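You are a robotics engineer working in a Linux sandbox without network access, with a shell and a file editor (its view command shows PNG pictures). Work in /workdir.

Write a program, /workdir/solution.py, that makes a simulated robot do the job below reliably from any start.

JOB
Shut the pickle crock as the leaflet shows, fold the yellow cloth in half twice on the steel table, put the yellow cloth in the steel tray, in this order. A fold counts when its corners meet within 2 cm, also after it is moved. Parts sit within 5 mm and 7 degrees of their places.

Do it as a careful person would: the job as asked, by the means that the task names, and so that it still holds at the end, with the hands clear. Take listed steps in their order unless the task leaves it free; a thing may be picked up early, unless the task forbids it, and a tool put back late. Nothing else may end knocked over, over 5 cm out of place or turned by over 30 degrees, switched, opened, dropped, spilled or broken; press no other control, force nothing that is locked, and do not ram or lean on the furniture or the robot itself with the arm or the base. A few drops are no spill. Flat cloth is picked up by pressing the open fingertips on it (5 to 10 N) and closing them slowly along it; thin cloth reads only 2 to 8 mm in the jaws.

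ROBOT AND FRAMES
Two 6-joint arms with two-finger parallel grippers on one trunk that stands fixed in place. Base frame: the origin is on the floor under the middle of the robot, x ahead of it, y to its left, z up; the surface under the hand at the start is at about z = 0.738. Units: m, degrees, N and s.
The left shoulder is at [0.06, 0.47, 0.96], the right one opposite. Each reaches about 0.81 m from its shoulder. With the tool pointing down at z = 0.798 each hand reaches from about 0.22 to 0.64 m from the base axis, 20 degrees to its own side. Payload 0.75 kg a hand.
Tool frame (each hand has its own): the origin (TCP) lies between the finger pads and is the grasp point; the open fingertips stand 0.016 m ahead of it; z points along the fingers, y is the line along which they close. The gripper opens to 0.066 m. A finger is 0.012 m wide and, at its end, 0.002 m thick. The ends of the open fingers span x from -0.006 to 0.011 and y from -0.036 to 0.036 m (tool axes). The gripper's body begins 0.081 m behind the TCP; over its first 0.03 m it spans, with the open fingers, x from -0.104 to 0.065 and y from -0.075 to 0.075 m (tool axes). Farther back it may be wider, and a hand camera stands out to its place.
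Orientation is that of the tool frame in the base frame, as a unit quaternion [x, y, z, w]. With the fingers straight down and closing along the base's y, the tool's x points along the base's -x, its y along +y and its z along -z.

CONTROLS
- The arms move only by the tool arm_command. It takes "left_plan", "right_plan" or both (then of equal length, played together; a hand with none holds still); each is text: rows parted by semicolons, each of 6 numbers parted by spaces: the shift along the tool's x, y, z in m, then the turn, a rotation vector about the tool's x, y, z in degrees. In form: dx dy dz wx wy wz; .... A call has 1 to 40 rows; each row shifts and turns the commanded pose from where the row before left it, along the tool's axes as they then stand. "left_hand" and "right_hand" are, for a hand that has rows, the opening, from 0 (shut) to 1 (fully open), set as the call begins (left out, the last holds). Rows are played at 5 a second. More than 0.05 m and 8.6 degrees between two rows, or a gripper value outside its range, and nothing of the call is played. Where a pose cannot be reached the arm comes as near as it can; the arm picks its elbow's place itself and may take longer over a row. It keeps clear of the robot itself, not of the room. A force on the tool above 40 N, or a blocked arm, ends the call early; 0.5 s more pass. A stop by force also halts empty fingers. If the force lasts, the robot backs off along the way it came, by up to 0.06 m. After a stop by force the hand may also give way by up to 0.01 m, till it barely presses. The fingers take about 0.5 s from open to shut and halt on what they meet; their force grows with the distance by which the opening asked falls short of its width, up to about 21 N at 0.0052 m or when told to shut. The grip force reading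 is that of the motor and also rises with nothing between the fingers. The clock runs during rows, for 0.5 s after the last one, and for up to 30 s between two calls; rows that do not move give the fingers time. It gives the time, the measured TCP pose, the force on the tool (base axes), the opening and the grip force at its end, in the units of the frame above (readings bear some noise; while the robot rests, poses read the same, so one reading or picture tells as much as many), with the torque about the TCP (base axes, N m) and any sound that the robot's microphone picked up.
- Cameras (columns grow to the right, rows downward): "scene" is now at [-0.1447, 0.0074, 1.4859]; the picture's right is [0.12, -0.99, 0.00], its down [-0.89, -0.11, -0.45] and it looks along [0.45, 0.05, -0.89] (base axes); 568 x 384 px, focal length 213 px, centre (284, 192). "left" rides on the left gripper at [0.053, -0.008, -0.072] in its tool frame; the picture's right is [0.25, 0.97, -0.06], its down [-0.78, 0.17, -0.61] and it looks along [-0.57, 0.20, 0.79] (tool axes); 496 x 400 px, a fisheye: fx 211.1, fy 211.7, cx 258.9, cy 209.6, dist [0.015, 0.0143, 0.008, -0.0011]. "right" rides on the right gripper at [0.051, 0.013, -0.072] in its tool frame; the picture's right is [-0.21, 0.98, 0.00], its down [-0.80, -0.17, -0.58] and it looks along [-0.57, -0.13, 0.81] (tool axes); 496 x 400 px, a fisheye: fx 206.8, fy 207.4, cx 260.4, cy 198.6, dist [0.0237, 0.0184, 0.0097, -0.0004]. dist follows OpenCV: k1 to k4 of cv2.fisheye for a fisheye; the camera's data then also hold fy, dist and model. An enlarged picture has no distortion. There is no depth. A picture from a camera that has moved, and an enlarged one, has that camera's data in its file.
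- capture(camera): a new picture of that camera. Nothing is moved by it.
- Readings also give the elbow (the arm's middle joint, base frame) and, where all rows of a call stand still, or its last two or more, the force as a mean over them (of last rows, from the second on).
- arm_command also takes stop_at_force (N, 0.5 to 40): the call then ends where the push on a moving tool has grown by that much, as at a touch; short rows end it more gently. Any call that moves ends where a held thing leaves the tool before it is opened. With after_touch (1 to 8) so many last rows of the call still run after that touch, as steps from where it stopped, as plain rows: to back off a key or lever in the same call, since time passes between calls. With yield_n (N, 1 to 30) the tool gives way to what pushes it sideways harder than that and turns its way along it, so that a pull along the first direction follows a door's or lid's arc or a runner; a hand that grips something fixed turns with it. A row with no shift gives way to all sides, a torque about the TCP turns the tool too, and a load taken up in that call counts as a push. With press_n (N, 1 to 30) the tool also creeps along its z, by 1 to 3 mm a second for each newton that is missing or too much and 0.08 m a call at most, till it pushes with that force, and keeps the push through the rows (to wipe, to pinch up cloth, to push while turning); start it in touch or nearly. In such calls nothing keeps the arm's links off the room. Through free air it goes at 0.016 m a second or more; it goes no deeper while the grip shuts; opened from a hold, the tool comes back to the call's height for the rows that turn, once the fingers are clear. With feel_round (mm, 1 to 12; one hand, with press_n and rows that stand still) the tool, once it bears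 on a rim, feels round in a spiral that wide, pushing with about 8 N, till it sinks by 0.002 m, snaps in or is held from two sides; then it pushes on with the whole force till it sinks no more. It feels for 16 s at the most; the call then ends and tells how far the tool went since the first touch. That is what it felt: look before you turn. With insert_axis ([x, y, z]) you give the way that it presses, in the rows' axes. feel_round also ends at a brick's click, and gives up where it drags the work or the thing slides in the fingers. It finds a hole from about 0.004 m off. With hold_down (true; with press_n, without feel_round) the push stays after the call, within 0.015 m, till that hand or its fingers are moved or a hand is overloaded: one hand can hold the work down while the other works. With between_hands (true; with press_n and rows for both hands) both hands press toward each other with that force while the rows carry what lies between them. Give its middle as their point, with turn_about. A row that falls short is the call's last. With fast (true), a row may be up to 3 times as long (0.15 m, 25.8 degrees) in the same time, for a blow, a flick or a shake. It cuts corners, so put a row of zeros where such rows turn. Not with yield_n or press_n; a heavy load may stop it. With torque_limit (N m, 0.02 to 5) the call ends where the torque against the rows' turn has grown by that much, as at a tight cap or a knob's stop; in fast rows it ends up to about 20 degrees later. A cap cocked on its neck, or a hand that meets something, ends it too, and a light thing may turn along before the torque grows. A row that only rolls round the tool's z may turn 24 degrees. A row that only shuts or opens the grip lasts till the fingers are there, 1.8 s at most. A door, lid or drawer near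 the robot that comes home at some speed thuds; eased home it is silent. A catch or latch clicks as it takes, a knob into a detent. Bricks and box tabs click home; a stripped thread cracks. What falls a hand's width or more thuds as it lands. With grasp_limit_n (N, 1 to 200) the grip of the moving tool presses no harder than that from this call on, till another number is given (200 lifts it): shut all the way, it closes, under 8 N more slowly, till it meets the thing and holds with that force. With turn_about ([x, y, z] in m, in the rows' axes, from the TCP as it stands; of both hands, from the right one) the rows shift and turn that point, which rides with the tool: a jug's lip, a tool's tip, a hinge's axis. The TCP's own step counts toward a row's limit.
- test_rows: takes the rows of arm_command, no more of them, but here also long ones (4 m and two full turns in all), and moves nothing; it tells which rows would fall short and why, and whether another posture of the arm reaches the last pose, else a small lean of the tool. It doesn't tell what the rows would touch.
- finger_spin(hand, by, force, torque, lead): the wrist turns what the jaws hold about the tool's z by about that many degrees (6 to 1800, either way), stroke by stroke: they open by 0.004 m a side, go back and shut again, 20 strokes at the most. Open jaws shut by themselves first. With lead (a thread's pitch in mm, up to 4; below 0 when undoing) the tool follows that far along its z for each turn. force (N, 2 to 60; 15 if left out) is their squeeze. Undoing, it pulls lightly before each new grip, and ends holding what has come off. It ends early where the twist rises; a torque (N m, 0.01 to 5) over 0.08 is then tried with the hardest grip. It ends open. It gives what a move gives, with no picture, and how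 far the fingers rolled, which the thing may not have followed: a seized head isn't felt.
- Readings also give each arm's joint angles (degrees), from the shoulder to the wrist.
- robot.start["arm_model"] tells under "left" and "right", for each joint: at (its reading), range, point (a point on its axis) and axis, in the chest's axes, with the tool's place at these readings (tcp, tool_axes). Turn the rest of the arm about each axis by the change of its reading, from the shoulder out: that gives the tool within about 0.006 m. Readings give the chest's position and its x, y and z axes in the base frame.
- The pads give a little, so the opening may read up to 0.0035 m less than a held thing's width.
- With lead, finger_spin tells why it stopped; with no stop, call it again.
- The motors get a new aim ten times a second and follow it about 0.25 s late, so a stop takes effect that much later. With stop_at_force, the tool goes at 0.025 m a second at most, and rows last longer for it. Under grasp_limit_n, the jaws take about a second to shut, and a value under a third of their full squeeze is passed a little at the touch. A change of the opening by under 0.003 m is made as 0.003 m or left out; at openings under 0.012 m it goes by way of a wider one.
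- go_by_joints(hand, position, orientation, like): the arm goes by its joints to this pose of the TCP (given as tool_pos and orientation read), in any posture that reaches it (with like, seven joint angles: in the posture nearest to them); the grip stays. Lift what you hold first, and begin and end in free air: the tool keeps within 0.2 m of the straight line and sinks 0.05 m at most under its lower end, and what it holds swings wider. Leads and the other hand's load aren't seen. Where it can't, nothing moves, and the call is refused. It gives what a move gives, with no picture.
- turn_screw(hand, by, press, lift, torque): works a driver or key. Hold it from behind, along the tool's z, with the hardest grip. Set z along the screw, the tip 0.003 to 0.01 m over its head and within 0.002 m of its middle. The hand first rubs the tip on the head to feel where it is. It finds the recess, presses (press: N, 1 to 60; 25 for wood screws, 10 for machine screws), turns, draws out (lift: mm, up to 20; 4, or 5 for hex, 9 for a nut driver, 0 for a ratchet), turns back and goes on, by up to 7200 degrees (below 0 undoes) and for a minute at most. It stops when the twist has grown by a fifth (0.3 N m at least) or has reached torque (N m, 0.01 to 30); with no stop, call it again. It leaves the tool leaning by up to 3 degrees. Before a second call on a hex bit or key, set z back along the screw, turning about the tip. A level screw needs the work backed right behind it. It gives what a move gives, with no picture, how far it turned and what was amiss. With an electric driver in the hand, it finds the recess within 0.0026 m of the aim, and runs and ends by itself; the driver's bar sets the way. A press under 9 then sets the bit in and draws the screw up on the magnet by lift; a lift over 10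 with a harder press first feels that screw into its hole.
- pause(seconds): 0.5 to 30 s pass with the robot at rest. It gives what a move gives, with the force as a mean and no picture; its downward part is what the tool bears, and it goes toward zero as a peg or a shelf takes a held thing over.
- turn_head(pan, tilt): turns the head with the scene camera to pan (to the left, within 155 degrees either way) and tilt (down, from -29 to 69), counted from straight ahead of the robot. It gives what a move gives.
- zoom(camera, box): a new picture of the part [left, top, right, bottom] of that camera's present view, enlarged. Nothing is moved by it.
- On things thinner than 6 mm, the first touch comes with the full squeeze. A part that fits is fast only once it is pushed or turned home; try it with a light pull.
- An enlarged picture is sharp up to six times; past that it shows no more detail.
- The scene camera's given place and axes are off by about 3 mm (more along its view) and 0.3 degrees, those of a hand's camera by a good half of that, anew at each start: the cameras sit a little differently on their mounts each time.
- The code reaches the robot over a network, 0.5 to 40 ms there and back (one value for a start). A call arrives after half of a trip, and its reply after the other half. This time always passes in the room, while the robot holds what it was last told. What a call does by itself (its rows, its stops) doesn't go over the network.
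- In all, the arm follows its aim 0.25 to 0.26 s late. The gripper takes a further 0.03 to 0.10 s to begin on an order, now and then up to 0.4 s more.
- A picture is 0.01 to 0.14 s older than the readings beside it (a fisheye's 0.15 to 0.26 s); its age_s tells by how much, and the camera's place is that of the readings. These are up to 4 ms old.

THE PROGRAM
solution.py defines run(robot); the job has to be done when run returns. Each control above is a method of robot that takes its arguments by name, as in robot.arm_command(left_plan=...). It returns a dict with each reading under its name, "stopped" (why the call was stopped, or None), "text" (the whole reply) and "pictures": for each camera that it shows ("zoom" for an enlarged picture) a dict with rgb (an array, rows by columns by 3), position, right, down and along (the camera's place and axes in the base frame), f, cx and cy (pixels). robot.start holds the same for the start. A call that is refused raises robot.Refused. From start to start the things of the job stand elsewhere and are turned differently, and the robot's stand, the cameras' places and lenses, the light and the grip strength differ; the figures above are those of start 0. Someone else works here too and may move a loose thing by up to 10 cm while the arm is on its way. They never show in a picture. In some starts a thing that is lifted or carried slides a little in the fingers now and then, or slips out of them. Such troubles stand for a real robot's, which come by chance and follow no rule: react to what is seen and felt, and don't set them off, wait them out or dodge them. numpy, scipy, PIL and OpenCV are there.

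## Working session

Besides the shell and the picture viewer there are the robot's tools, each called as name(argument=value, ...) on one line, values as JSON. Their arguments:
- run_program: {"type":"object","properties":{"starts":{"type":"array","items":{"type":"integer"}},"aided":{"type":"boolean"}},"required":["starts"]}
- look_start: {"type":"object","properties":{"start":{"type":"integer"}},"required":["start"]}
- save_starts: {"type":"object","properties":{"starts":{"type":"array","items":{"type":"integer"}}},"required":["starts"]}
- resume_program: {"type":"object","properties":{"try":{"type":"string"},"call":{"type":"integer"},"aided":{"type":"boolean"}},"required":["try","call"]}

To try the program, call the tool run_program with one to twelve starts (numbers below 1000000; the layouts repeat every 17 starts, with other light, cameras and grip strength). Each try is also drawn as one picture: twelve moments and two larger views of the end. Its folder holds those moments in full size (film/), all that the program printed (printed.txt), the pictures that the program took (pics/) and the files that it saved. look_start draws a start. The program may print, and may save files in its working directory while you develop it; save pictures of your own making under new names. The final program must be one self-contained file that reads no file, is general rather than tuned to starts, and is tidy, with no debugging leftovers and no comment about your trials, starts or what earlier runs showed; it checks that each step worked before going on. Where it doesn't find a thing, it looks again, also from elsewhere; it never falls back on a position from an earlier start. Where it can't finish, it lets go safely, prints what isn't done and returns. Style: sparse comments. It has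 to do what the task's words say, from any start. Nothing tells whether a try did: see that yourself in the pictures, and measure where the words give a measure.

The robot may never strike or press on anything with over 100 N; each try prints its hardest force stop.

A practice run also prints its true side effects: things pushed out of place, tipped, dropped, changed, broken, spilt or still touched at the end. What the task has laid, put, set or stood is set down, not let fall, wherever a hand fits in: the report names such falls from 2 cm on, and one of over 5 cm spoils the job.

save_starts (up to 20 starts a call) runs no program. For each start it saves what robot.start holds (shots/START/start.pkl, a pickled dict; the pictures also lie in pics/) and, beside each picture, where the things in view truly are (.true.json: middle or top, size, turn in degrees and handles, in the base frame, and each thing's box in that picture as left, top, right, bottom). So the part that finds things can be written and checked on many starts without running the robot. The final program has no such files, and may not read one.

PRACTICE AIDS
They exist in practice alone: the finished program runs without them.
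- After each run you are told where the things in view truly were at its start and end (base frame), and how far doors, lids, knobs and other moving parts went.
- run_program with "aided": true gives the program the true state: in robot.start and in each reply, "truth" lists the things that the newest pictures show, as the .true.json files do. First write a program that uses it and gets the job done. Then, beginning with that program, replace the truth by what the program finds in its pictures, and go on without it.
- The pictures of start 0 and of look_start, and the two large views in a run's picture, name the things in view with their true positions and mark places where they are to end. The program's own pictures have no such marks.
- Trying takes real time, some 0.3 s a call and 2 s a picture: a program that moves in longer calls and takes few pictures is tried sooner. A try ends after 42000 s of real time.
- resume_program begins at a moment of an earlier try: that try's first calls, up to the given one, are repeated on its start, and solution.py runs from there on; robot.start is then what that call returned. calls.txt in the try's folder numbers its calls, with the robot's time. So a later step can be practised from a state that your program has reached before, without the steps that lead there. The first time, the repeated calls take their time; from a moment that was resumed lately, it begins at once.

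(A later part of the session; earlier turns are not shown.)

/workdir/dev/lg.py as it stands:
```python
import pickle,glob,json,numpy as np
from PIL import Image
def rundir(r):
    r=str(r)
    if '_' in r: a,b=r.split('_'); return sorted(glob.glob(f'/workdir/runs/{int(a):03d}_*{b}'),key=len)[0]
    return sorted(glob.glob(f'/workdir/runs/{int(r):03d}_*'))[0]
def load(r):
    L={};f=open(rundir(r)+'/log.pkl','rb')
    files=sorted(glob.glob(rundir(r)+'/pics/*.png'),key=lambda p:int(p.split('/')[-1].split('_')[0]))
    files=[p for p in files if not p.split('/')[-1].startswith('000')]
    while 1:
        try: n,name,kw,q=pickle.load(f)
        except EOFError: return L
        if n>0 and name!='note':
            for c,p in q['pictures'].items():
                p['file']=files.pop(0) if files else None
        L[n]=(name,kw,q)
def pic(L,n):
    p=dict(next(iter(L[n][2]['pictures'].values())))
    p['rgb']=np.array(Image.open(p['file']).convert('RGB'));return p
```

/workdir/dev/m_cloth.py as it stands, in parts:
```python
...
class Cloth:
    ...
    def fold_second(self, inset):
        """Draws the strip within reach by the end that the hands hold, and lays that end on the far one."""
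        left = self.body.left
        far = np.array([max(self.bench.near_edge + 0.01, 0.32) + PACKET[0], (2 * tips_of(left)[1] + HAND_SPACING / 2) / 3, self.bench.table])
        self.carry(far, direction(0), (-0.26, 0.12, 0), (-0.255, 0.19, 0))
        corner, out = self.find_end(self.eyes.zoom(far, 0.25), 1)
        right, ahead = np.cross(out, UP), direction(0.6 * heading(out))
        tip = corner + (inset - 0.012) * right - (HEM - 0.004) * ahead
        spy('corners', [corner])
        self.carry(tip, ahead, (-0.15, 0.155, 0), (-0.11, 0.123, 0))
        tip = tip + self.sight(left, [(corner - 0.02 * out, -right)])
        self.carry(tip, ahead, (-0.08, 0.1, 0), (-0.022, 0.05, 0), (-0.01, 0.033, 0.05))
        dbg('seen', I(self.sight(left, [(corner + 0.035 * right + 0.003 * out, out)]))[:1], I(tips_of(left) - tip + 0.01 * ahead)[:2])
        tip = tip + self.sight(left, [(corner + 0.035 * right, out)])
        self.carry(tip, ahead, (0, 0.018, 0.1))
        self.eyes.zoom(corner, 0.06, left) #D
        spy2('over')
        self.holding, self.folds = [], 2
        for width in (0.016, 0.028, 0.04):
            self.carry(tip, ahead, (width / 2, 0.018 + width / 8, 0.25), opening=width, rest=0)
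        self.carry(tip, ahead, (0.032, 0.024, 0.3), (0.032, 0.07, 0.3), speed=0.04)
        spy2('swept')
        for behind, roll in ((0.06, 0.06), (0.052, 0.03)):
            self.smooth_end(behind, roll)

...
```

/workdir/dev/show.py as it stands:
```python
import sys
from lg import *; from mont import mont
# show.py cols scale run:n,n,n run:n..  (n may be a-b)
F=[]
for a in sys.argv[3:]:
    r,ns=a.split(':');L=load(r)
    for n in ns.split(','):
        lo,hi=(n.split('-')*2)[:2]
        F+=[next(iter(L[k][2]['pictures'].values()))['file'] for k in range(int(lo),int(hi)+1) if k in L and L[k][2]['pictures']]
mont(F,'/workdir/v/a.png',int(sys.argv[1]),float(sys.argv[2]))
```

run_program(starts=[49,50,52,53,56,57,58,59,60,61,62,63], aided=true)

```text
start 49: the program ran to its end; ended at 535 s after 370 calls; force stops 0; side effects: none; picture: runs/080_start49/film.png
truly, at the start (base frame, m): wooden disc middle [0.378, 0.405, 0.765], turned -88.0 degrees; stone ring middle [0.437, 0.264, 0.753], turned -109.0 degrees; stone ring middle [0.518, 0.269, 0.753], turned -73.0 degrees; crock lid middle [0.302, 0.3, 0.765], turned -88.0 degrees; yellow cloth middle [0.397, 0.006, 0.737], its own corners [[0.24, 0.195, 0.737], [0.259, -0.201, 0.741], [0.556, -0.184, 0.737], [0.535, 0.213, 0.738]], 100% lying open; steel table top [0.572, 0.021, 0.736], turned -88.0 degrees; cloth tray top [0.423, -0.313, 0.74], turned -85.0 degrees; pickle crock middle [0.506, 0.396, 0.794], turned -88.0 degrees; crock work board middle [0.404, 0.35, 0.74], turned -88.0 degrees; steel tray middle [0.423, -0.313, 0.747], turned -85.0 degrees; pickle crock leaflet middle [0.732, -0.032, 0.869], turned -85.0 degrees
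truly, at the end (base frame, m): crock lid middle [0.506, 0.397, 0.857], turned -62.0 degrees; yellow cloth middle [0.428, -0.318, 0.746], its own corners [[0.508, -0.244, 0.743], [0.512, -0.23, 0.741], [0.497, -0.235, 0.744], [0.509, -0.244, 0.741]], 25% lying open; steel table top [0.572, 0.021, 0.736], turned -88.0 degrees; cloth tray top [0.423, -0.313, 0.74], turned -85.0 degrees; pickle crock middle [0.506, 0.396, 0.794], turned -88.0 degrees; crock work board middle [0.404, 0.35, 0.74], turned -88.0 degrees; steel tray middle [0.423, -0.313, 0.747], turned -85.0 degrees
Trying again: the cloth has bunched in the fingers

start 50: the program ran to its end; ended at 656 s after 409 calls; force stops 0; side effects: none; picture: runs/080_start50/film.png
truly, at the start (base frame, m): wooden disc middle [0.464, 0.429, 0.771], turned -78.0 degrees; stone ring middle [0.56, 0.26, 0.759], turned -91.0 degrees; stone ring middle [0.733, 0.344, 0.751], turned -164.0 degrees; crock lid middle [0.418, 0.288, 0.771], turned -91.0 degrees; yellow cloth middle [0.513, -0.01, 0.743], its own corners [[0.376, 0.194, 0.743], [0.355, -0.202, 0.747], [0.653, -0.215, 0.743], [0.67, 0.183, 0.744]], 100% lying open; steel table top [0.671, -0.006, 0.743], turned -91.0 degrees; cloth tray top [0.503, -0.324, 0.747], turned -89.0 degrees; steel tray middle [0.503, -0.324, 0.754], turned -89.0 degrees; crock work board middle [0.523, 0.333, 0.747], turned -91.0 degrees; pickle crock middle [0.627, 0.373, 0.8], turned -91.0 degrees
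truly, at the end (base frame, m): crock lid middle [0.614, 0.368, 0.863], turned -76.0 degrees; yellow cloth middle [0.504, -0.326, 0.752], its own corners [[0.59, -0.251, 0.749], [0.59, -0.246, 0.756], [0.585, -0.244, 0.758], [0.592, -0.253, 0.747]], 24% lying open; steel table top [0.671, -0.006, 0.743], turned -91.0 degrees; cloth tray top [0.503, -0.324, 0.747], turned -89.0 degrees; steel tray middle [0.503, -0.324, 0.754], turned -89.0 degrees; crock work board middle [0.523, 0.333, 0.747], turned -91.0 degrees; pickle crock middle [0.614, 0.368, 0.8], turned -90.0 degrees
Trying again: the hand cannot get at the stone ring

start 52: the program ran to its end; ended at 446 s after 283 calls; force stops 0; side effects: none; picture: runs/080_start52/film.png
truly, at the start (base frame, m): wooden disc middle [0.422, 0.33, 0.776], turned -90.0 degrees; stone ring middle [0.445, 0.195, 0.764], turned -114.0 degrees; stone ring middle [0.554, 0.188, 0.764], turned -104.0 degrees; crock lid middle [0.342, 0.228, 0.776], turned -90.0 degrees; yellow cloth middle [0.468, -0.052, 0.749], its own corners [[0.306, 0.135, 0.748], [0.509, -0.113, 0.749], [0.602, -0.261, 0.748], [0.603, 0.138, 0.749]], 84% lying open; steel table top [0.6, -0.061, 0.747], turned -90.0 degrees; cloth tray top [0.442, -0.417, 0.751], turned -91.0 degrees; crock work board middle [0.446, 0.274, 0.751], turned -90.0 degrees; pickle crock middle [0.549, 0.316, 0.805], turned -90.0 degrees; steel tray middle [0.442, -0.417, 0.758], turned -91.0 degrees
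truly, at the end (base frame, m): crock lid middle [0.55, 0.315, 0.868], turned -66.0 degrees; yellow cloth middle [0.415, -0.009, 0.755], its own corners [[0.516, 0.073, 0.762], [0.491, 0.043, 0.759], [0.471, 0.045, 0.777], [0.515, 0.06, 0.759]], 27% lying open; steel table top [0.6, -0.061, 0.747], turned -90.0 degrees; cloth tray top [0.442, -0.417, 0.751], turned -91.0 degrees; crock work board middle [0.446, 0.274, 0.751], turned -90.0 degrees; pickle crock middle [0.549, 0.316, 0.805], turned -90.0 degrees; steel tray middle [0.442, -0.417, 0.758], turned -91.0 degrees; pickle crock leaflet middle [0.78, 0.067, 0.88], turned -102.0 degrees
Trying again: the cloth's edge is not where it was
Trying again: stopped in row 17 (left hand): the arm was blocked (hand on the other arm); the commanded pose is now the measured one
Trying again: stopped in row 17 (right hand): the arm was blocked (hand on the other arm); the commanded pose is now the measured one

start 53: the program ran to its end; ended at 550 s after 347 calls; force stops 0; side effects: none; picture: runs/080_start53/film.png
truly, at the start (base frame, m): wooden disc middle [0.351, 0.365, 0.764], turned -114.0 degrees; stone ring middle [0.422, 0.167, 0.752], turned -15.0 degrees; stone ring middle [0.685, 0.168, 0.744], turned 126.0 degrees; crock lid middle [0.323, 0.223, 0.764], turned -92.0 degrees; yellow cloth middle [0.417, -0.063, 0.739], its own corners [[0.287, 0.134, 0.737], [0.271, -0.264, 0.74], [0.393, -0.135, 0.738], [0.582, 0.124, 0.737]], 87% lying open; steel table top [0.57, -0.075, 0.736], turned -92.0 degrees; cloth tray top [0.421, -0.4, 0.74], turned -85.0 degrees; crock work board middle [0.429, 0.266, 0.74], turned -92.0 degrees; pickle crock middle [0.533, 0.304, 0.793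], turned -92.0 degrees; steel tray middle [0.421, -0.4, 0.747], turned -85.0 degrees; pickle crock leaflet middle [0.706, -0.128, 0.869], turned -88.0 degrees
truly, at the end (base frame, m): crock lid middle [0.534, 0.303, 0.856], turned -68.0 degrees; yellow cloth middle [0.402, -0.009, 0.74], its own corners [[0.491, 0.082, 0.737], [0.499, 0.032, 0.743], [0.433, 0.05, 0.744], [0.498, 0.051, 0.737]], 28% lying open; steel table top [0.57, -0.075, 0.736], turned -92.0 degrees; cloth tray top [0.421, -0.4, 0.74], turned -85.0 degrees; crock work board middle [0.429, 0.266, 0.74], turned -92.0 degrees; pickle crock middle [0.533, 0.304, 0.793], turned -92.0 degrees; steel tray middle [0.421, -0.4, 0.747], turned -85.0 degrees; pickle crock leaflet middle [0.706, -0.128, 0.869], turned -88.0 degrees
truly, parts that move: light switch rocker turns from -7 (shut) to 7 (open) degrees: 7 at the start, 7 to 7 on the way, 7 at the end
Trying again: the cloth has bunched in the fingers
Trying again: the cloth's edge is not where it was
Trying again: stopped in row 17 (left hand): the arm was blocked (hand on the other arm); the commanded pose is now the measured one

start 56: the program ran to its end; ended at 490 s after 337 calls; force stops 0; side effects: none; picture: runs/080_start56/film.png
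truly, at the start (base frame, m): wooden disc middle [0.353, 0.369, 0.775], turned -75.0 degrees; stone ring middle [0.469, 0.216, 0.763], turned -86.0 degrees; stone ring middle [0.568, 0.213, 0.763], turned -21.0 degrees; crock lid middle [0.326, 0.231, 0.775], turned -86.0 degrees; yellow cloth middle [0.465, -0.062, 0.747], its own corners [[0.312, 0.13, 0.747], [0.324, -0.267, 0.751], [0.622, -0.254, 0.747], [0.606, 0.143, 0.748]], 100% lying open; steel table top [0.605, -0.038, 0.746], turned -86.0 degrees; cloth tray top [0.459, -0.4, 0.75], turned -92.0 degrees; pickle crock middle [0.526, 0.334, 0.804], turned -86.0 degrees; crock work board middle [0.426, 0.285, 0.75], turned -86.0 degrees; steel tray middle [0.459, -0.4, 0.757], turned -92.0 degrees; pickle crock leaflet middle [0.733, -0.114, 0.879], turned -83.0 degrees
truly, at the end (base frame, m): crock lid middle [0.527, 0.335, 0.867], turned -60.0 degrees; yellow cloth middle [0.461, -0.402, 0.756], its own corners [[0.557, -0.343, 0.753], [0.562, -0.336, 0.76], [0.555, -0.336, 0.76], [0.558, -0.343, 0.751]], 25% lying open; steel table top [0.605, -0.038, 0.746], turned -86.0 degrees; cloth tray top [0.459, -0.4, 0.75], turned -92.0 degrees; steel tray middle [0.459, -0.4, 0.757], turned -92.0 degrees; pickle crock middle [0.526, 0.334, 0.804], turned -86.0 degrees; crock work board middle [0.426, 0.285, 0.75], turned -86.0 degrees

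start 57: the program ran to its end; ended at 546 s after 358 calls; force stops 0; side effects: none; picture: runs/080_start57/film.png
truly, at the start (base frame, m): wooden disc middle [0.354, 0.387, 0.771], turned -78.0 degrees; stone ring middle [0.524, 0.215, 0.76], turned -93.0 degrees; stone ring middle [0.597, 0.225, 0.76], turned -164.0 degrees; crock lid middle [0.369, 0.231, 0.772], turned -84.0 degrees; yellow cloth middle [0.543, -0.055, 0.744], its own corners [[0.38, 0.129, 0.744], [0.412, -0.267, 0.748], [0.709, -0.238, 0.744], [0.676, 0.15, 0.744]], 100% lying open; steel table top [0.655, -0.031, 0.743], turned -84.0 degrees; cloth tray top [0.577, -0.367, 0.747], turned -89.0 degrees; pickle crock middle [0.566, 0.339, 0.801], turned -84.0 degrees; crock work board middle [0.468, 0.288, 0.747], turned -84.0 degrees; steel tray middle [0.577, -0.367, 0.754], turned -89.0 degrees
truly, at the end (base frame, m): crock lid middle [0.567, 0.34, 0.864], turned -61.0 degrees; yellow cloth middle [0.588, -0.368, 0.752], its own corners [[0.673, -0.297, 0.75], [0.68, -0.289, 0.752], [0.671, -0.291, 0.755], [0.674, -0.297, 0.748]], 25% lying open; steel table top [0.655, -0.031, 0.743], turned -84.0 degrees; cloth tray top [0.577, -0.367, 0.747], turned -89.0 degrees; pickle crock middle [0.567, 0.339, 0.801], turned -84.0 degrees; crock work board middle [0.468, 0.288, 0.747], turned -84.0 degrees; steel tray middle [0.577, -0.367, 0.754], turned -89.0 degrees

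start 58: the program ran to its end; ended at 509 s after 348 calls; force stops 0; side effects: none; picture: runs/080_start58/film.png
truly, at the start (base frame, m): wooden disc middle [0.34, 0.374, 0.763], turned -16.0 degrees; stone ring middle [0.484, 0.213, 0.751], turned -84.0 degrees; stone ring middle [0.571, 0.192, 0.751], turned -179.0 degrees; crock lid middle [0.357, 0.229, 0.763], turned -85.0 degrees; yellow cloth middle [0.496, -0.047, 0.736], its own corners [[0.332, 0.136, 0.736], [0.366, -0.259, 0.739], [0.663, -0.23, 0.736], [0.626, 0.166, 0.736]], 100% lying open; steel table top [0.641, -0.035, 0.735], turned -85.0 degrees; cloth tray top [0.502, -0.39, 0.739], turned -77.0 degrees; crock work board middle [0.456, 0.285, 0.739], turned -85.0 degrees; pickle crock middle [0.555, 0.336, 0.792], turned -85.0 degrees
truly, at the end (base frame, m): crock lid middle [0.557, 0.336, 0.855], turned -60.0 degrees; yellow cloth middle [0.512, -0.391, 0.744], its own corners [[0.581, -0.307, 0.741], [0.584, -0.292, 0.747], [0.572, -0.295, 0.748], [0.581, -0.309, 0.74]], 25% lying open; steel table top [0.641, -0.035, 0.735], turned -85.0 degrees; cloth tray top [0.502, -0.39, 0.739], turned -77.0 degrees; steel tray middle [0.502, -0.39, 0.746], turned -77.0 degrees; pickle crock middle [0.556, 0.337, 0.792], turned -84.0 degrees; crock work board middle [0.456, 0.285, 0.739], turned -85.0 degrees

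start 59: the program ran to its end; ended at 548 s after 362 calls; force stops 0; side effects: none; picture: runs/080_start59/film.png
truly, at the start (base frame, m): wooden disc middle [0.459, 0.389, 0.765], turned -90.0 degrees; stone ring middle [0.471, 0.258, 0.752], turned 86.0 degrees; stone ring middle [0.642, 0.259, 0.752], turned 176.0 degrees; crock lid middle [0.379, 0.287, 0.764], turned -90.0 degrees; yellow cloth middle [0.495, -0.01, 0.737], its own corners [[0.352, 0.189, 0.737], [0.342, -0.207, 0.74], [0.64, -0.211, 0.737], [0.647, 0.186, 0.737]], 100% lying open; steel table top [0.638, -0.001, 0.736], turned -90.0 degrees; cloth tray top [0.502, -0.33, 0.74], turned -88.0 degrees; crock work board middle [0.483, 0.334, 0.74], turned -90.0 degrees; pickle crock middle [0.586, 0.376, 0.793], turned -90.0 degrees; steel tray middle [0.502, -0.33, 0.747], turned -88.0 degrees
truly, at the end (base frame, m): crock lid middle [0.587, 0.375, 0.856], turned -70.0 degrees; yellow cloth middle [0.511, -0.337, 0.747], its own corners [[0.6, -0.264, 0.743], [0.606, -0.26, 0.749], [0.596, -0.267, 0.753], [0.6, -0.265, 0.741]], 25% lying open; steel table top [0.638, -0.001, 0.736], turned -90.0 degrees; cloth tray top [0.502, -0.33, 0.74], turned -88.0 degrees; crock work board middle [0.483, 0.334, 0.74], turned -90.0 degrees; pickle crock middle [0.586, 0.376, 0.793], turned -90.0 degrees; steel tray middle [0.502, -0.33, 0.747], turned -88.0 degrees

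start 60: the program ran to its end; ended at 684 s after 437 calls; force stops 0; side effects: none; picture: runs/080_start60/film.png
truly, at the start (base frame, m): wooden disc middle [0.426, 0.297, 0.767], turned -110.0 degrees; stone ring middle [0.441, 0.129, 0.755], turned -9.0 degrees; stone ring middle [0.627, 0.125, 0.751], turned 57.0 degrees; crock lid middle [0.338, 0.17, 0.767], turned -95.0 degrees; yellow cloth middle [0.425, -0.126, 0.739], its own corners [[0.296, 0.083, 0.739], [0.258, -0.312, 0.743], [0.555, -0.337, 0.739], [0.59, 0.059, 0.74]], 100% lying open; steel table top [0.569, -0.141, 0.738], turned -95.0 degrees; cloth tray top [0.423, -0.456, 0.742], turned -94.0 degrees; crock work board middle [0.446, 0.207, 0.742], turned -95.0 degrees; pickle crock middle [0.552, 0.239, 0.796], turned -95.0 degrees; steel tray middle [0.423, -0.456, 0.749], turned -94.0 degrees; pickle crock leaflet middle [0.761, -0.095, 0.871], turned -95.0 degrees
truly, at the end (base frame, m): crock lid middle [0.546, 0.229, 0.859], turned -80.0 degrees; yellow cloth middle [0.426, -0.46, 0.749], its own corners [[0.518, -0.409, 0.745], [0.534, -0.397, 0.751], [0.519, -0.406, 0.748], [0.518, -0.408, 0.743]], 26% lying open; steel table top [0.569, -0.141, 0.738], turned -95.0 degrees; cloth tray top [0.423, -0.456, 0.742], turned -94.0 degrees; steel tray middle [0.423, -0.456, 0.749], turned -94.0 degrees
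Trying again: the hand cannot get at the stone ring
Trying again: the cloth has bunched in the fingers

start 61: the program ran to its end; ended at 575 s after 388 calls; force stops 0; side effects: none; picture: runs/080_start61/film.png
truly, at the start (base frame, m): wooden disc middle [0.351, 0.491, 0.768], turned -148.0 degrees; stone ring middle [0.457, 0.341, 0.756], turned -83.0 degrees; stone ring middle [0.591, 0.335, 0.755], turned -127.0 degrees; crock lid middle [0.313, 0.35, 0.768], turned -83.0 degrees; yellow cloth middle [0.447, 0.067, 0.74], its own corners [[0.281, 0.248, 0.74], [0.319, -0.146, 0.744], [0.615, -0.114, 0.74], [0.573, 0.281, 0.741]], 100% lying open; steel table top [0.603, 0.094, 0.74], turned -83.0 degrees; cloth tray top [0.457, -0.294, 0.743], turned -89.0 degrees; crock work board middle [0.411, 0.408, 0.743], turned -83.0 degrees; pickle crock middle [0.508, 0.462, 0.797], turned -83.0 degrees; steel tray middle [0.457, -0.294, 0.75], turned -89.0 degrees
truly, at the end (base frame, m): crock lid middle [0.507, 0.462, 0.86], turned -56.0 degrees; yellow cloth middle [0.46, -0.288, 0.749], its own corners [[0.547, -0.217, 0.746], [0.554, -0.212, 0.752], [0.543, -0.214, 0.758], [0.55, -0.219, 0.744]], 25% lying open; steel table top [0.603, 0.094, 0.74], turned -83.0 degrees; cloth tray top [0.457, -0.294, 0.743], turned -89.0 degrees; pickle crock middle [0.507, 0.462, 0.797], turned -84.0 degrees; crock work board middle [0.411, 0.408, 0.743], turned -83.0 degrees; steel tray middle [0.457, -0.294, 0.75], turned -89.0 degrees
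Trying again: stopped in row 4 (left hand): the held thing left the tool; the commanded pose is now the measured one
Trying again: stopped in row 5 (left hand): the held thing left the tool; the commanded pose is now the measured one
Trying again: stopped in row 8 (left hand): the held thing left the tool; the commanded pose is now the measured one
Trying again: stopped in row 5 (left hand): the held thing left the tool; the commanded pose is now the measured one

start 62: the program ran to its end; ended at 593 s after 394 calls; force stops 0; side effects: none; picture: runs/080_start62/film.png
truly, at the start (base frame, m): wooden disc middle [0.419, 0.402, 0.776], turned -52.0 degrees; stone ring middle [0.464, 0.201, 0.764], turned -52.0 degrees; stone ring middle [0.698, 0.21, 0.756], turned 47.0 degrees; crock lid middle [0.37, 0.258, 0.776], turned -94.0 degrees; yellow cloth middle [0.448, -0.043, 0.749], its own corners [[0.315, 0.163, 0.749], [0.285, -0.232, 0.752], [0.582, -0.251, 0.749], [0.609, 0.146, 0.749]], 100% lying open; steel table top [0.607, -0.048, 0.748], turned -94.0 degrees; cloth tray top [0.466, -0.378, 0.752], turned -105.0 degrees; pickle crock middle [0.583, 0.332, 0.805], turned -94.0 degrees; crock work board middle [0.477, 0.297, 0.752], turned -94.0 degrees
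truly, at the end (base frame, m): crock lid middle [0.584, 0.331, 0.868], turned -74.0 degrees; yellow cloth middle [0.455, -0.379, 0.757], its own corners [[0.555, -0.332, 0.754], [0.561, -0.322, 0.762], [0.548, -0.318, 0.763], [0.557, -0.333, 0.753]], 25% lying open; steel table top [0.607, -0.048, 0.748], turned -94.0 degrees; cloth tray top [0.466, -0.378, 0.752], turned -105.0 degrees; steel tray middle [0.466, -0.378, 0.759], turned -105.0 degrees; crock work board middle [0.477, 0.297, 0.752], turned -94.0 degrees; pickle crock middle [0.583, 0.332, 0.805], turned -94.0 degrees
Trying again: the cloth has bunched in the fingers

start 63: the program ran to its end; ended at 567 s after 373 calls; force stops 0; side effects: none; picture: runs/080_start63/film.png
truly, at the start (base frame, m): wooden disc middle [0.475, 0.447, 0.778], turned -96.0 degrees; stone ring middle [0.501, 0.3, 0.766], turned -44.0 degrees; stone ring middle [0.732, 0.301, 0.758], turned 173.0 degrees; crock lid middle [0.385, 0.355, 0.778], turned -96.0 degrees; yellow cloth middle [0.446, 0.055, 0.75], its own corners [[0.313, 0.261, 0.75], [0.285, -0.135, 0.754], [0.582, -0.153, 0.75], [0.607, 0.244, 0.751]], 100% lying open; steel table top [0.61, 0.04, 0.75], turned -96.0 degrees; cloth tray top [0.449, -0.284, 0.754], turned -106.0 degrees; steel tray middle [0.449, -0.284, 0.761], turned -106.0 degrees; crock work board middle [0.493, 0.39, 0.754], turned -96.0 degrees; pickle crock middle [0.6, 0.421, 0.807], turned -96.0 degrees
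truly, at the end (base frame, m): crock lid middle [0.601, 0.42, 0.87], turned -82.0 degrees; yellow cloth middle [0.434, -0.286, 0.76], its own corners [[0.54, -0.253, 0.756], [0.545, -0.243, 0.765], [0.536, -0.24, 0.768], [0.542, -0.253, 0.754]], 24% lying open; steel table top [0.61, 0.04, 0.75], turned -96.0 degrees; cloth tray top [0.449, -0.284, 0.754], turned -106.0 degrees; crock work board middle [0.493, 0.39, 0.754], turned -96.0 degrees; pickle crock middle [0.6, 0.421, 0.807], turned -96.0 degrees; steel tray middle [0.449, -0.284, 0.761], turned -106.0 degrees
```

```bash
cd /workdir/dev; ./d3 080 49 50 52 53 56 57 58 59 60 61 62 63
```

```text
== 49 strip [0 -4 1] [-359 12 1] [-360 15 7] c [-3 2] trim [-2 8] [-3 0] pinch [8.3 4.6] [11 24] 
  221 SETBACK the cloth has bunched in the fingers strip [0 -4 1] [-336 13 14] [-350 17 16] c [-13 6] trim [1 8] [-1 0] pinch [4. 3.6] [20 20] lifted [-1 19 11] [-12 28 5] c [6 1] seen [-4] [-6 -1] 
  272 over [-34 -18 19] swept [-15 8 4] [2 15 18] ironed [-6 15 5] [10 15 11] ironed [-6 12 4] [9 17 2] 
  315 FOLD2 [2 -2] [-7 12] [8 18] [3 2 4 1] 0.27 max 21 21 out 198 0.77 trim [0 0] pinch [4.3] [13] out -13 0.76 
  370 TRAY [1 0] [-11 9] [4 14] [7 5 8 5] 0.25 max 16 16 [5 -5] 0
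== 50 strip [3 -4 0] [-392 9 0] [-392 11 7] c [2 6] trim [-10 4] [0 0] pinch [4.6 4.6] [11 6] lifted [-4 15 -2] [-7 15 3] c [5 7] seen [-6] [-5 -4] 
  296 over [-42 -10 19] swept [-17 5 24] [-4 6 17] ironed [-4 6 14] [1 7 11] ironed [-4 6 12] [1 7 9] 
  342 FOLD2 [2 -3] [-4 6] [1 7] [2 9 12 0] 0.26 max 11 16 out 193 0.75 trim [0 0] pinch [3.8] [5] out -21 0.6 
  409 TRAY [2 -2] [-5 7] [0 5] [6 13 15 4] 0.24 max 11 16 [1 -2] 0
== 52 strip [-4 -15 10] [-392 -11 4] [-381 -5 14] c [1 19] trim [-4 12] [7 0] pinch [5.6 7.8] [18 20] lifted [-9 13 -4] [-6 12 18] c [-2 1] 
  265 SETBACK the cloth's edge is not where it was strip [-1 -13 12] [-45 -28 30] [-25 -30 12] 
  273 STOP stopped in row 17 (left hand): the arm was blocked (hand on the other arm); the commanded pose is now the measured one 
  273 SETBACK stopped in row 17 (left hand): the arm was blocked (hand on the other arm); the commanded pose is now the measured one 
  278 STOP stopped in row 17 (right hand): the arm was blocked (hand on the other arm); the commanded pose is now the measured one 
  278 SETBACK stopped in row 17 (right hand): the arm was blocked (hand on the other arm); the commanded pose is now the measured one 
  283 STOP stopped in row 17 (left hand): the arm was blocked (hand on the other arm); the commanded pose is now the measured one send:202 < play:221 < move:224 < hover:1050 < press:1063 < pinch:1090 < spread_out:1153 < fold:1277 < persist:40 < main:1400 < run:1378 Setback('stopped in row 17 (left hand): the arm was blocked (hand on the other arm); the commanded pose is now the measured one')
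== 53 strip [3 -30 1] [-329 -20 1] [-337 -23 1] c [-2 0] trim [-2 5] [6 1] pinch [11. 4.4] [13 14] 
  283 SETBACK the cloth has bunched in the fingers strip [3 -30 1] [-329 -30 2] [-331 -32 9] c [0 7] trim [0 9] [4 0] pinch [2.5 4.4] [18 14] lifted [-10 21 13] [-2 -2 37] c [4 -11] 
  334 SETBACK the cloth's edge is not where it was 
  342 STOP stopped in row 17 (left hand): the arm was blocked (hand on the other arm); the commanded pose is now the measured one 
  342 SETBACK stopped in row 17 (left hand): the arm was blocked (hand on the other arm); the commanded pose is now the measured one 
  347 STOP ['left hand out of reach, approached as far as the arm can: row 17 (row 17: the arm would meet the other arm; short by 0.019 m and 0.0 degrees)', 'right hand out of reach, approached as far as the arm can: row 17 (row 17: the arm would meet the other arm; short by 0.019 m and 0.0 degrees)'] send:202 < play:221 < move:224 < hover:1050 < press:1063 < pinch:1090 < spread_out:1153 < fold:1277 < persist:40 < main:1400 < run:1378 Setback('a pose is out of reach')
== 56 strip [-1 -3 3] [-330 -5 1] [-330 -2 7] c [-1 4] trim [0 0] [-4 0] pinch [4.7 9.9] [8 11] lifted [-3 16 2] [-5 17 9] c [3 3] seen [-7] [-5 0] 
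  227 over [-39 -13 19] swept [-7 9 18] [-1 9 19] ironed [-3 10 11] [5 9 11] ironed [-4 11 10] [4 11 9] 
  272 FOLD2 [0 -1] [-4 11] [4 11] [3 9 10 1] 0.27 max 13 16 out 200 0.78 trim [0 0] pinch [8.1] [10] out -28 0.72 
  337 TRAY [1 0] [-2 7] [5 7] [7 14 14 5] 0.25 max 9 12 [2 -2] 0
== 57 strip [5 -8 1] [-325 -10 1] [-324 -6 5] c [1 6] trim [0 -1] [1 0] pinch [5.3 4.9] [20 9] lifted [0 15 -4] [-2 18 -1] c [10 1] seen [-4] [-6 -1] 
  254 over [-42 -9 20] swept [-12 5 26] [5 11 14] ironed [-1 8 9] [7 11 4] ironed [-2 10 4] [5 11 2] 
  296 FOLD2 [2 -7] [-2 10] [5 11] [3 2 4 1] 0.26 max 18 18 trim [0 3] pinch [7.2] [9] out -24 0.88 
  358 TRAY [1 0] [-2 6] [7 8] [7 9 12 5] 0.25 max 11 11 [11 -1] 0
== 58 strip [0 -1 1] [-355 12 1] [-354 14 6] c [-1 2] trim [-2 3] [-1 0] pinch [3.4 4.3] [22 16] lifted [2 19 4] [1 17 12] c [8 2] seen [-6] [-5 -3] 
  252 over [-38 -12 20] swept [-20 12 22] [7 10 15] ironed [-12 -2 9] [-11 11 9] ironed [-13 -2 10] [-11 11 9] 
  290 FOLD2 [1 -3] [-2 13] [11 11] [3 9 10 1] 0.26 max 17 19 trim [-1 4] pinch [4.1] [13] out -18 0.89 
  348 TRAY [0 -2] [-9 12] [3 15] [6 12 13 5] 0.25 max 17 19 [10 -1] 0
== 59 strip [0 -3 3] [-341 25 1] [-343 28 8] c [1 3] trim [-3 2] [4 0] pinch [3. 4.6] [26 15] lifted [-2 13 -3] [-8 17 0] c [5 1] seen [-3] [-5 0] 
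  258 over [-30 -14 19] swept [-12 0 7] [0 9 18] ironed [-6 0 12] [5 9 11] ironed [1 -3 12] [-9 6 8] 
  299 FOLD2 [1 -1] [-3 -1] [6 9] [2 8 12 1] 0.26 max 13 14 trim [0 1] pinch [3.6] [10] out -12 0.72 
  362 TRAY [0 -1] [-4 -3] [6 4] [7 13 17 5] 0.25 max 12 13 [9 -7] 0
== 60 strip [2 -7 1] [-390 13 1] [-392 17 8] c [-1 5] trim [2 4] [4 0] pinch [6.4 9.6] [22 12] 
  269 SETBACK the cloth has bunched in the fingers strip [2 -7 1] [-374 4 9] [-384 12 13] c [-5 10] trim [4 3] [0 0] pinch [3.7 3.] [17 13] lifted [-1 13 22] [-5 27 12] c [3 1] seen [-1] [-8 0] 
  313 over [-35 -18 15] swept [-7 5 13] [3 11 28] ironed [-1 1 5] [12 9 13] ironed [0 1 5] [11 8 7] 
  360 FOLD2 [3 -6] [0 1] [10 9] [2 7 5 1] 0.27 max 17 18 trim [0 3] pinch [3.] [13] out -24 0.66 
  437 TRAY [0 1] [1 3] [16 12] [7 13 10 5] 0.26 max 20 21 [3 -4] 0
== 61 strip [4 -8 1] [-392 8 1] [-393 13 7] c [-1 5] trim [1 7] [-5 0] pinch [4.4 4.4] [22 16] lifted [-2 16 -3] [-10 19 5] c [1 7] seen [-4] [-6 -1] 
  287 over [-37 -13 19] swept [-15 5 19] [2 12 17] ironed [-6 10 14] [7 11 9] ironed [-6 12 15] [7 13 9] 
  330 FOLD2 [4 -7] [-7 11] [6 14] [3 9 15 1] 0.27 max 21 25 out 199 0.57 trim [0 0] pinch [3.3] [10] out -15 0.45 
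  388 TRAY [3 -2] [-4 3] [7 5] [7 13 19 5] 0.25 max 11 16 [3 6] 0
== 62 strip [3 -4 1] [-392 18 1] [-392 22 7] c [2 6] trim [-8 -1] [0 0] pinch [6.5 4.7] [17 14] 
  239 SETBACK the cloth has bunched in the fingers strip [3 -3 1] [-389 15 1] [-391 16 7] c [1 4] trim [-7 -2] [3 0] pinch [4.7 6.2] [18 14] lifted [-4 13 -2] [-5 18 13] c [6 3] seen [-4] [-6 0] 
  289 over [-40 -11 17] swept [-8 7 10] [-1 10 20] ironed [-7 10 13] [8 9 11] ironed [-6 11 13] [9 12 8] 
  334 FOLD2 [2 -2] [-6 11] [9 12] [1 8 13 1] 0.27 max 16 19 out 196 0.69 trim [0 1] pinch [5.5] [9] out -15 0.72 
  394 TRAY [2 -1] [-7 14] [6 10] [6 14 15 5] 0.25 max 17 20 [-11 -1] 0
== 63 strip [2 -3 0] [-393 12 0] [-394 14 7] c [1 1] trim [-8 3] [9 0] pinch [4. 4.6] [23 12] lifted [-11 20 -6] [-9 20 2] c [6 2] seen [-6] [-5 0] 
  256 over [-35 -11 23] swept [-12 10 19] [0 13 16] ironed [-6 14 15] [5 14 11] ironed [-6 14 13] [4 15 10] 
  301 FOLD2 [2 -2] [-7 14] [3 15] [2 10 13 0] 0.27 max 18 22 out 195 0.7 trim [1 2] pinch [4.1] [3] out -18 0.72 
  373 TRAY [2 0] [-4 13] [5 10] [6 15 18 4] 0.24 max 14 20 [-15 -2] 0
```

```bash
cd /workdir/dev; sed -i 's/(inset - 0.012) \* right/(inset - 0.006) * right/' m_cloth.py; for s in 52 53; do sed -n '/CROCK/,$p' ../runs/080_start$s/dbg.txt | grep -E " (look|state|pinch|hang)" | head -12 | tr -s ' ' | cut -c1-80 | tr '\n' ';'; echo; done
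```

```text
137 look [453 -56] [301 396] -0.4 [145 2 1 1];138 state [303 140 1] [297 3 2] [ 296 -396 1] [ 203 -248 2] 0;162 pinch [2.2 2.2] [3 2];164 hang [258 150 56] [ 4 -18 302] [ -10 -403 299] [ -21 -381 52] 0.07;171 look [464 -54] [296 393] -1.0 [18 2 7 3];172 state [318 146 1] [284 -9 1] [ 270 -395 1] [ 6 -384 12] 0;199 pinch [2.2 1.9] [4 7];201 hang [247 142 44] [ 2 -3 54] [ 6 -390 58] [ -10 -381 60] 0.08;208 look [402 -52] [156 393] -1.0 [15 1 1 11];209 state [329 145 13] [16 -3 11] [ 9 -392 4] [ 2 -381 13] 1;225 look [470 8] [394 150] -1.9 [ 4 2 11 12];226 state [664 73 12] [ -4 -15 10] [-392 -11 4] [-381 -5 14] 1;
160 look [429 -65] [299 392] -1.0 [ 5 102 1 4];161 state [286 135 1] [295 -10 1] [ 106 -269 2] [ -16 -398 4] 0;190 pinch [2.1 1.8] [16 23];192 hang [561 131 314] [28 -1 61] [ 10 -373 37] [ 3 -382 303] 0.03;199 look [393 -58] [288 392] 2.0 [6 2 3 1];200 state [246 132 4] [278 13 1] [ 287 -378 1] [ -3 -382 1] 0;227 pinch [2.1 1.8] [ 9 14];229 hang [250 129 39] [18 8 62] [ 2 -375 43] [ -1 -383 50] 0.08;236 look [392 -54] [151 396] -0.3 [14 1 1 18];237 state [322 136 1] [37 13 1] [ 1 -379 1] [ 4 -387 1] 1;252 look [436 -16] [338 150] 2.8 [1 9 2 5];253 state [600 68 7] [ 3 -30 1] [-329 -20 1] [-337 -23 1] 1;
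```

```bash
cd /workdir/dev; python show.py 4 .53 080_start52:164,172,201,209 080_start53:192,200,229,237
```

```text
(no output)
```

View /workdir/v/a.png

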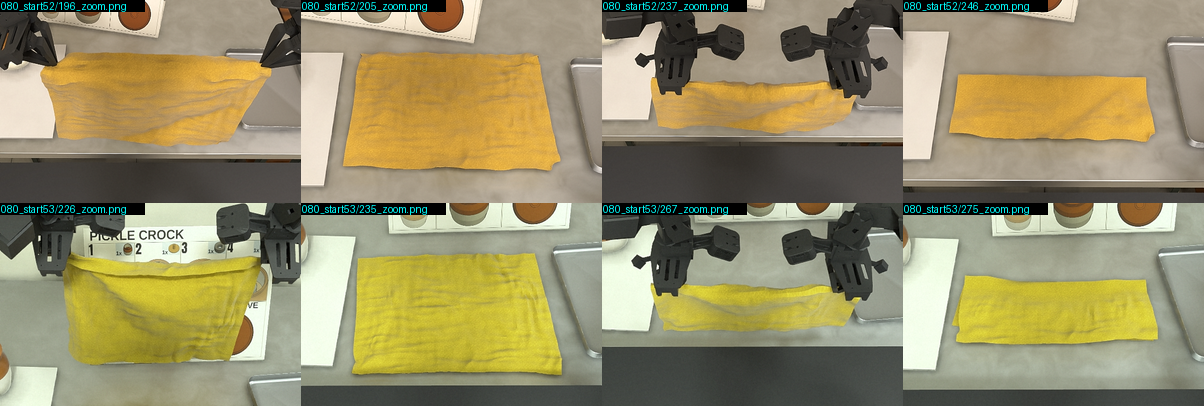

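```bash
cd /workdir/dev; python show.py 6 .4 080_start52:258-265 080_start53:327-334
```

```text
(no output)
```

View /workdir/v/a.png

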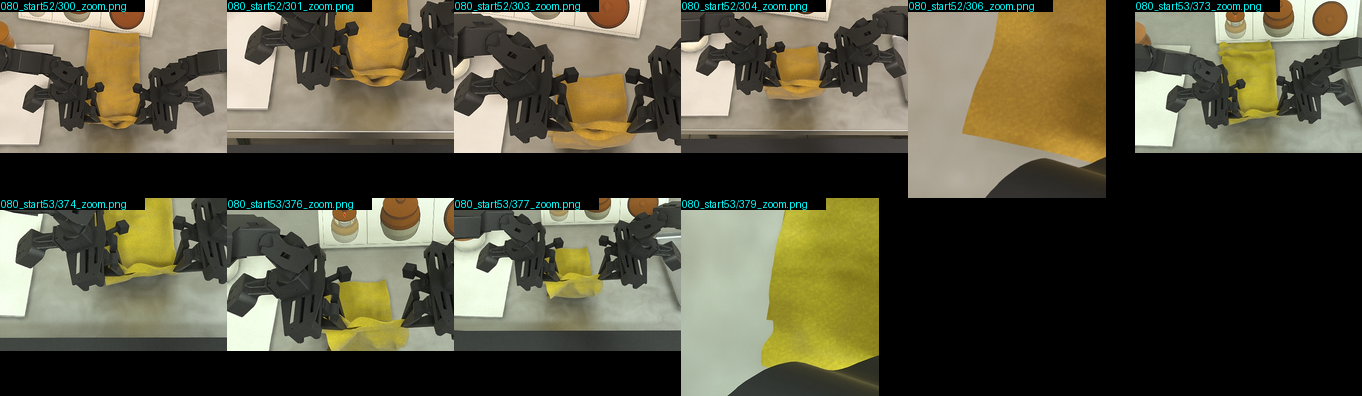

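```bash
cd /workdir/dev; python - <<'EOF'
from lg import *
for r,a in(('080_start52',262),('080_start53',331)):
    L=load(r);print([(n,L[n][0][:3],L[n][1].get('camera'),[p['file'][-12:-9] for p in L[n][2]['pictures'].values()]) for n in range(a,a+6)])
EOF
grep -n -B3 -A8 "corner, out" m_cloth.py | cut -c1-150; grep -A2 -B2 "edge is not" ../runs/080_start52/dbg.txt
```

```text
[(262, 'zoo', 'scene', ['303']), (263, 'zoo', 'scene', ['304']), (264, 'arm', None, []), (265, 'zoo', 'left', ['306']), (266, 'arm', None, []), (267, 'arm', None, [])]
[(331, 'zoo', 'scene', ['376']), (332, 'zoo', 'scene', ['377']), (333, 'arm', None, []), (334, 'zoo', 'left', ['379']), (335, 'arm', None, []), (336, 'arm', None, [])]
285-        left = self.body.left
286-        far = np.array([max(self.bench.near_edge + 0.01, 0.32) + PACKET[0], (2 * tips_of(left)[1] + HAND_SPACING / 2) / 3, self.bench.table])
287-        self.carry(far, direction(0), (-0.26, 0.12, 0), (-0.255, 0.19, 0))
288:        corner, out = self.find_end(self.eyes.zoom(far, 0.25), 1)
289-        right, ahead = np.cross(out, UP), direction(0.6 * heading(out))
290-        tip = corner + (inset - 0.006) * right - (HEM - 0.004) * ahead
291-        spy('corners', [corner])
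292-        self.carry(tip, ahead, (-0.15, 0.155, 0), (-0.11, 0.123, 0))
293-        tip = tip + self.sight(left, [(corner - 0.02 * out, -right)])
294-        self.carry(tip, ahead, (-0.08, 0.1, 0), (-0.022, 0.05, 0), (-0.01, 0.033, 0.05))
295-        dbg('seen', I(self.sight(left, [(corner + 0.035 * right + 0.003 * out, out)]))[:1], I(tips_of(left) - tip + 0.01 * ahead)[:2])
296-        tip = tip + self.sight(left, [(corner + 0.035 * right, out)])
259 lifted sp 99 [-9 13 -4] [-6 12 18] [5.6 7.8]
263 corners [-2  1]
265 SETBACK the cloth's edge is not where it was
271 look [422  -4] [201 155] 2.8 [ 3 13  1  4]
272 state [513  78  15] [ -1 -13  12] [-45 -28  30] [-25 -30  12] 1
```

```bash
cd /workdir/dev; python - <<'EOF'
from lg import *
import glob
for r,n in(('080_start52',265),('080_start53',334),('080_start56',221),('080_start57',248),('080_start58',246)):
    L=load(r);q=L[n][2];p=q['pictures']['zoom'];C=np.array([t for t in L[n-2][2]['truth'] if t['name']=='yellow cloth'][0]['own_corners'])
    o=[]
    for P in(C[0],C[3],C[0]-[.02,0,0]):
        d=P-p['position'];z=d@p['along'];o+=[(int(p['cx']+p['f']*(d@p['right'])/z),int(p['cy']+p['f']*(d@p['down'])/z))]
    C2=[t['own_corners'][0] for t in q['truth'] if t['name']=='yellow cloth']
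    print(L[n][1]['box'],int(p['f']/z),o,C[0],C2)
EOF
```

```text
[94, 122, 191, 219] 3809 [(115, 284), (141, 235), (195, 312)] [0.516 0.073 0.761] [[0.515, 0.073, 0.761]]
[67, 123, 167, 223] 3247 [(214, 405), (214, 303), (283, 423)] [0.492 0.08  0.737] [[0.492, 0.08, 0.737]]
[93, 110, 196, 212] 3118 [(254, 236), (255, 229), (317, 262)] [0.518 0.075 0.748] [[0.518, 0.075, 0.748]]
[43, 108, 143, 209] 3262 [(272, 277), (265, 248), (342, 295)] [0.508 0.129 0.744] [[0.507, 0.129, 0.744]]
[75, 94, 179, 198] 3204 [(290, 311), (290, 304), (356, 330)] [0.505 0.135 0.737] [[0.508, 0.135, 0.737]]
```

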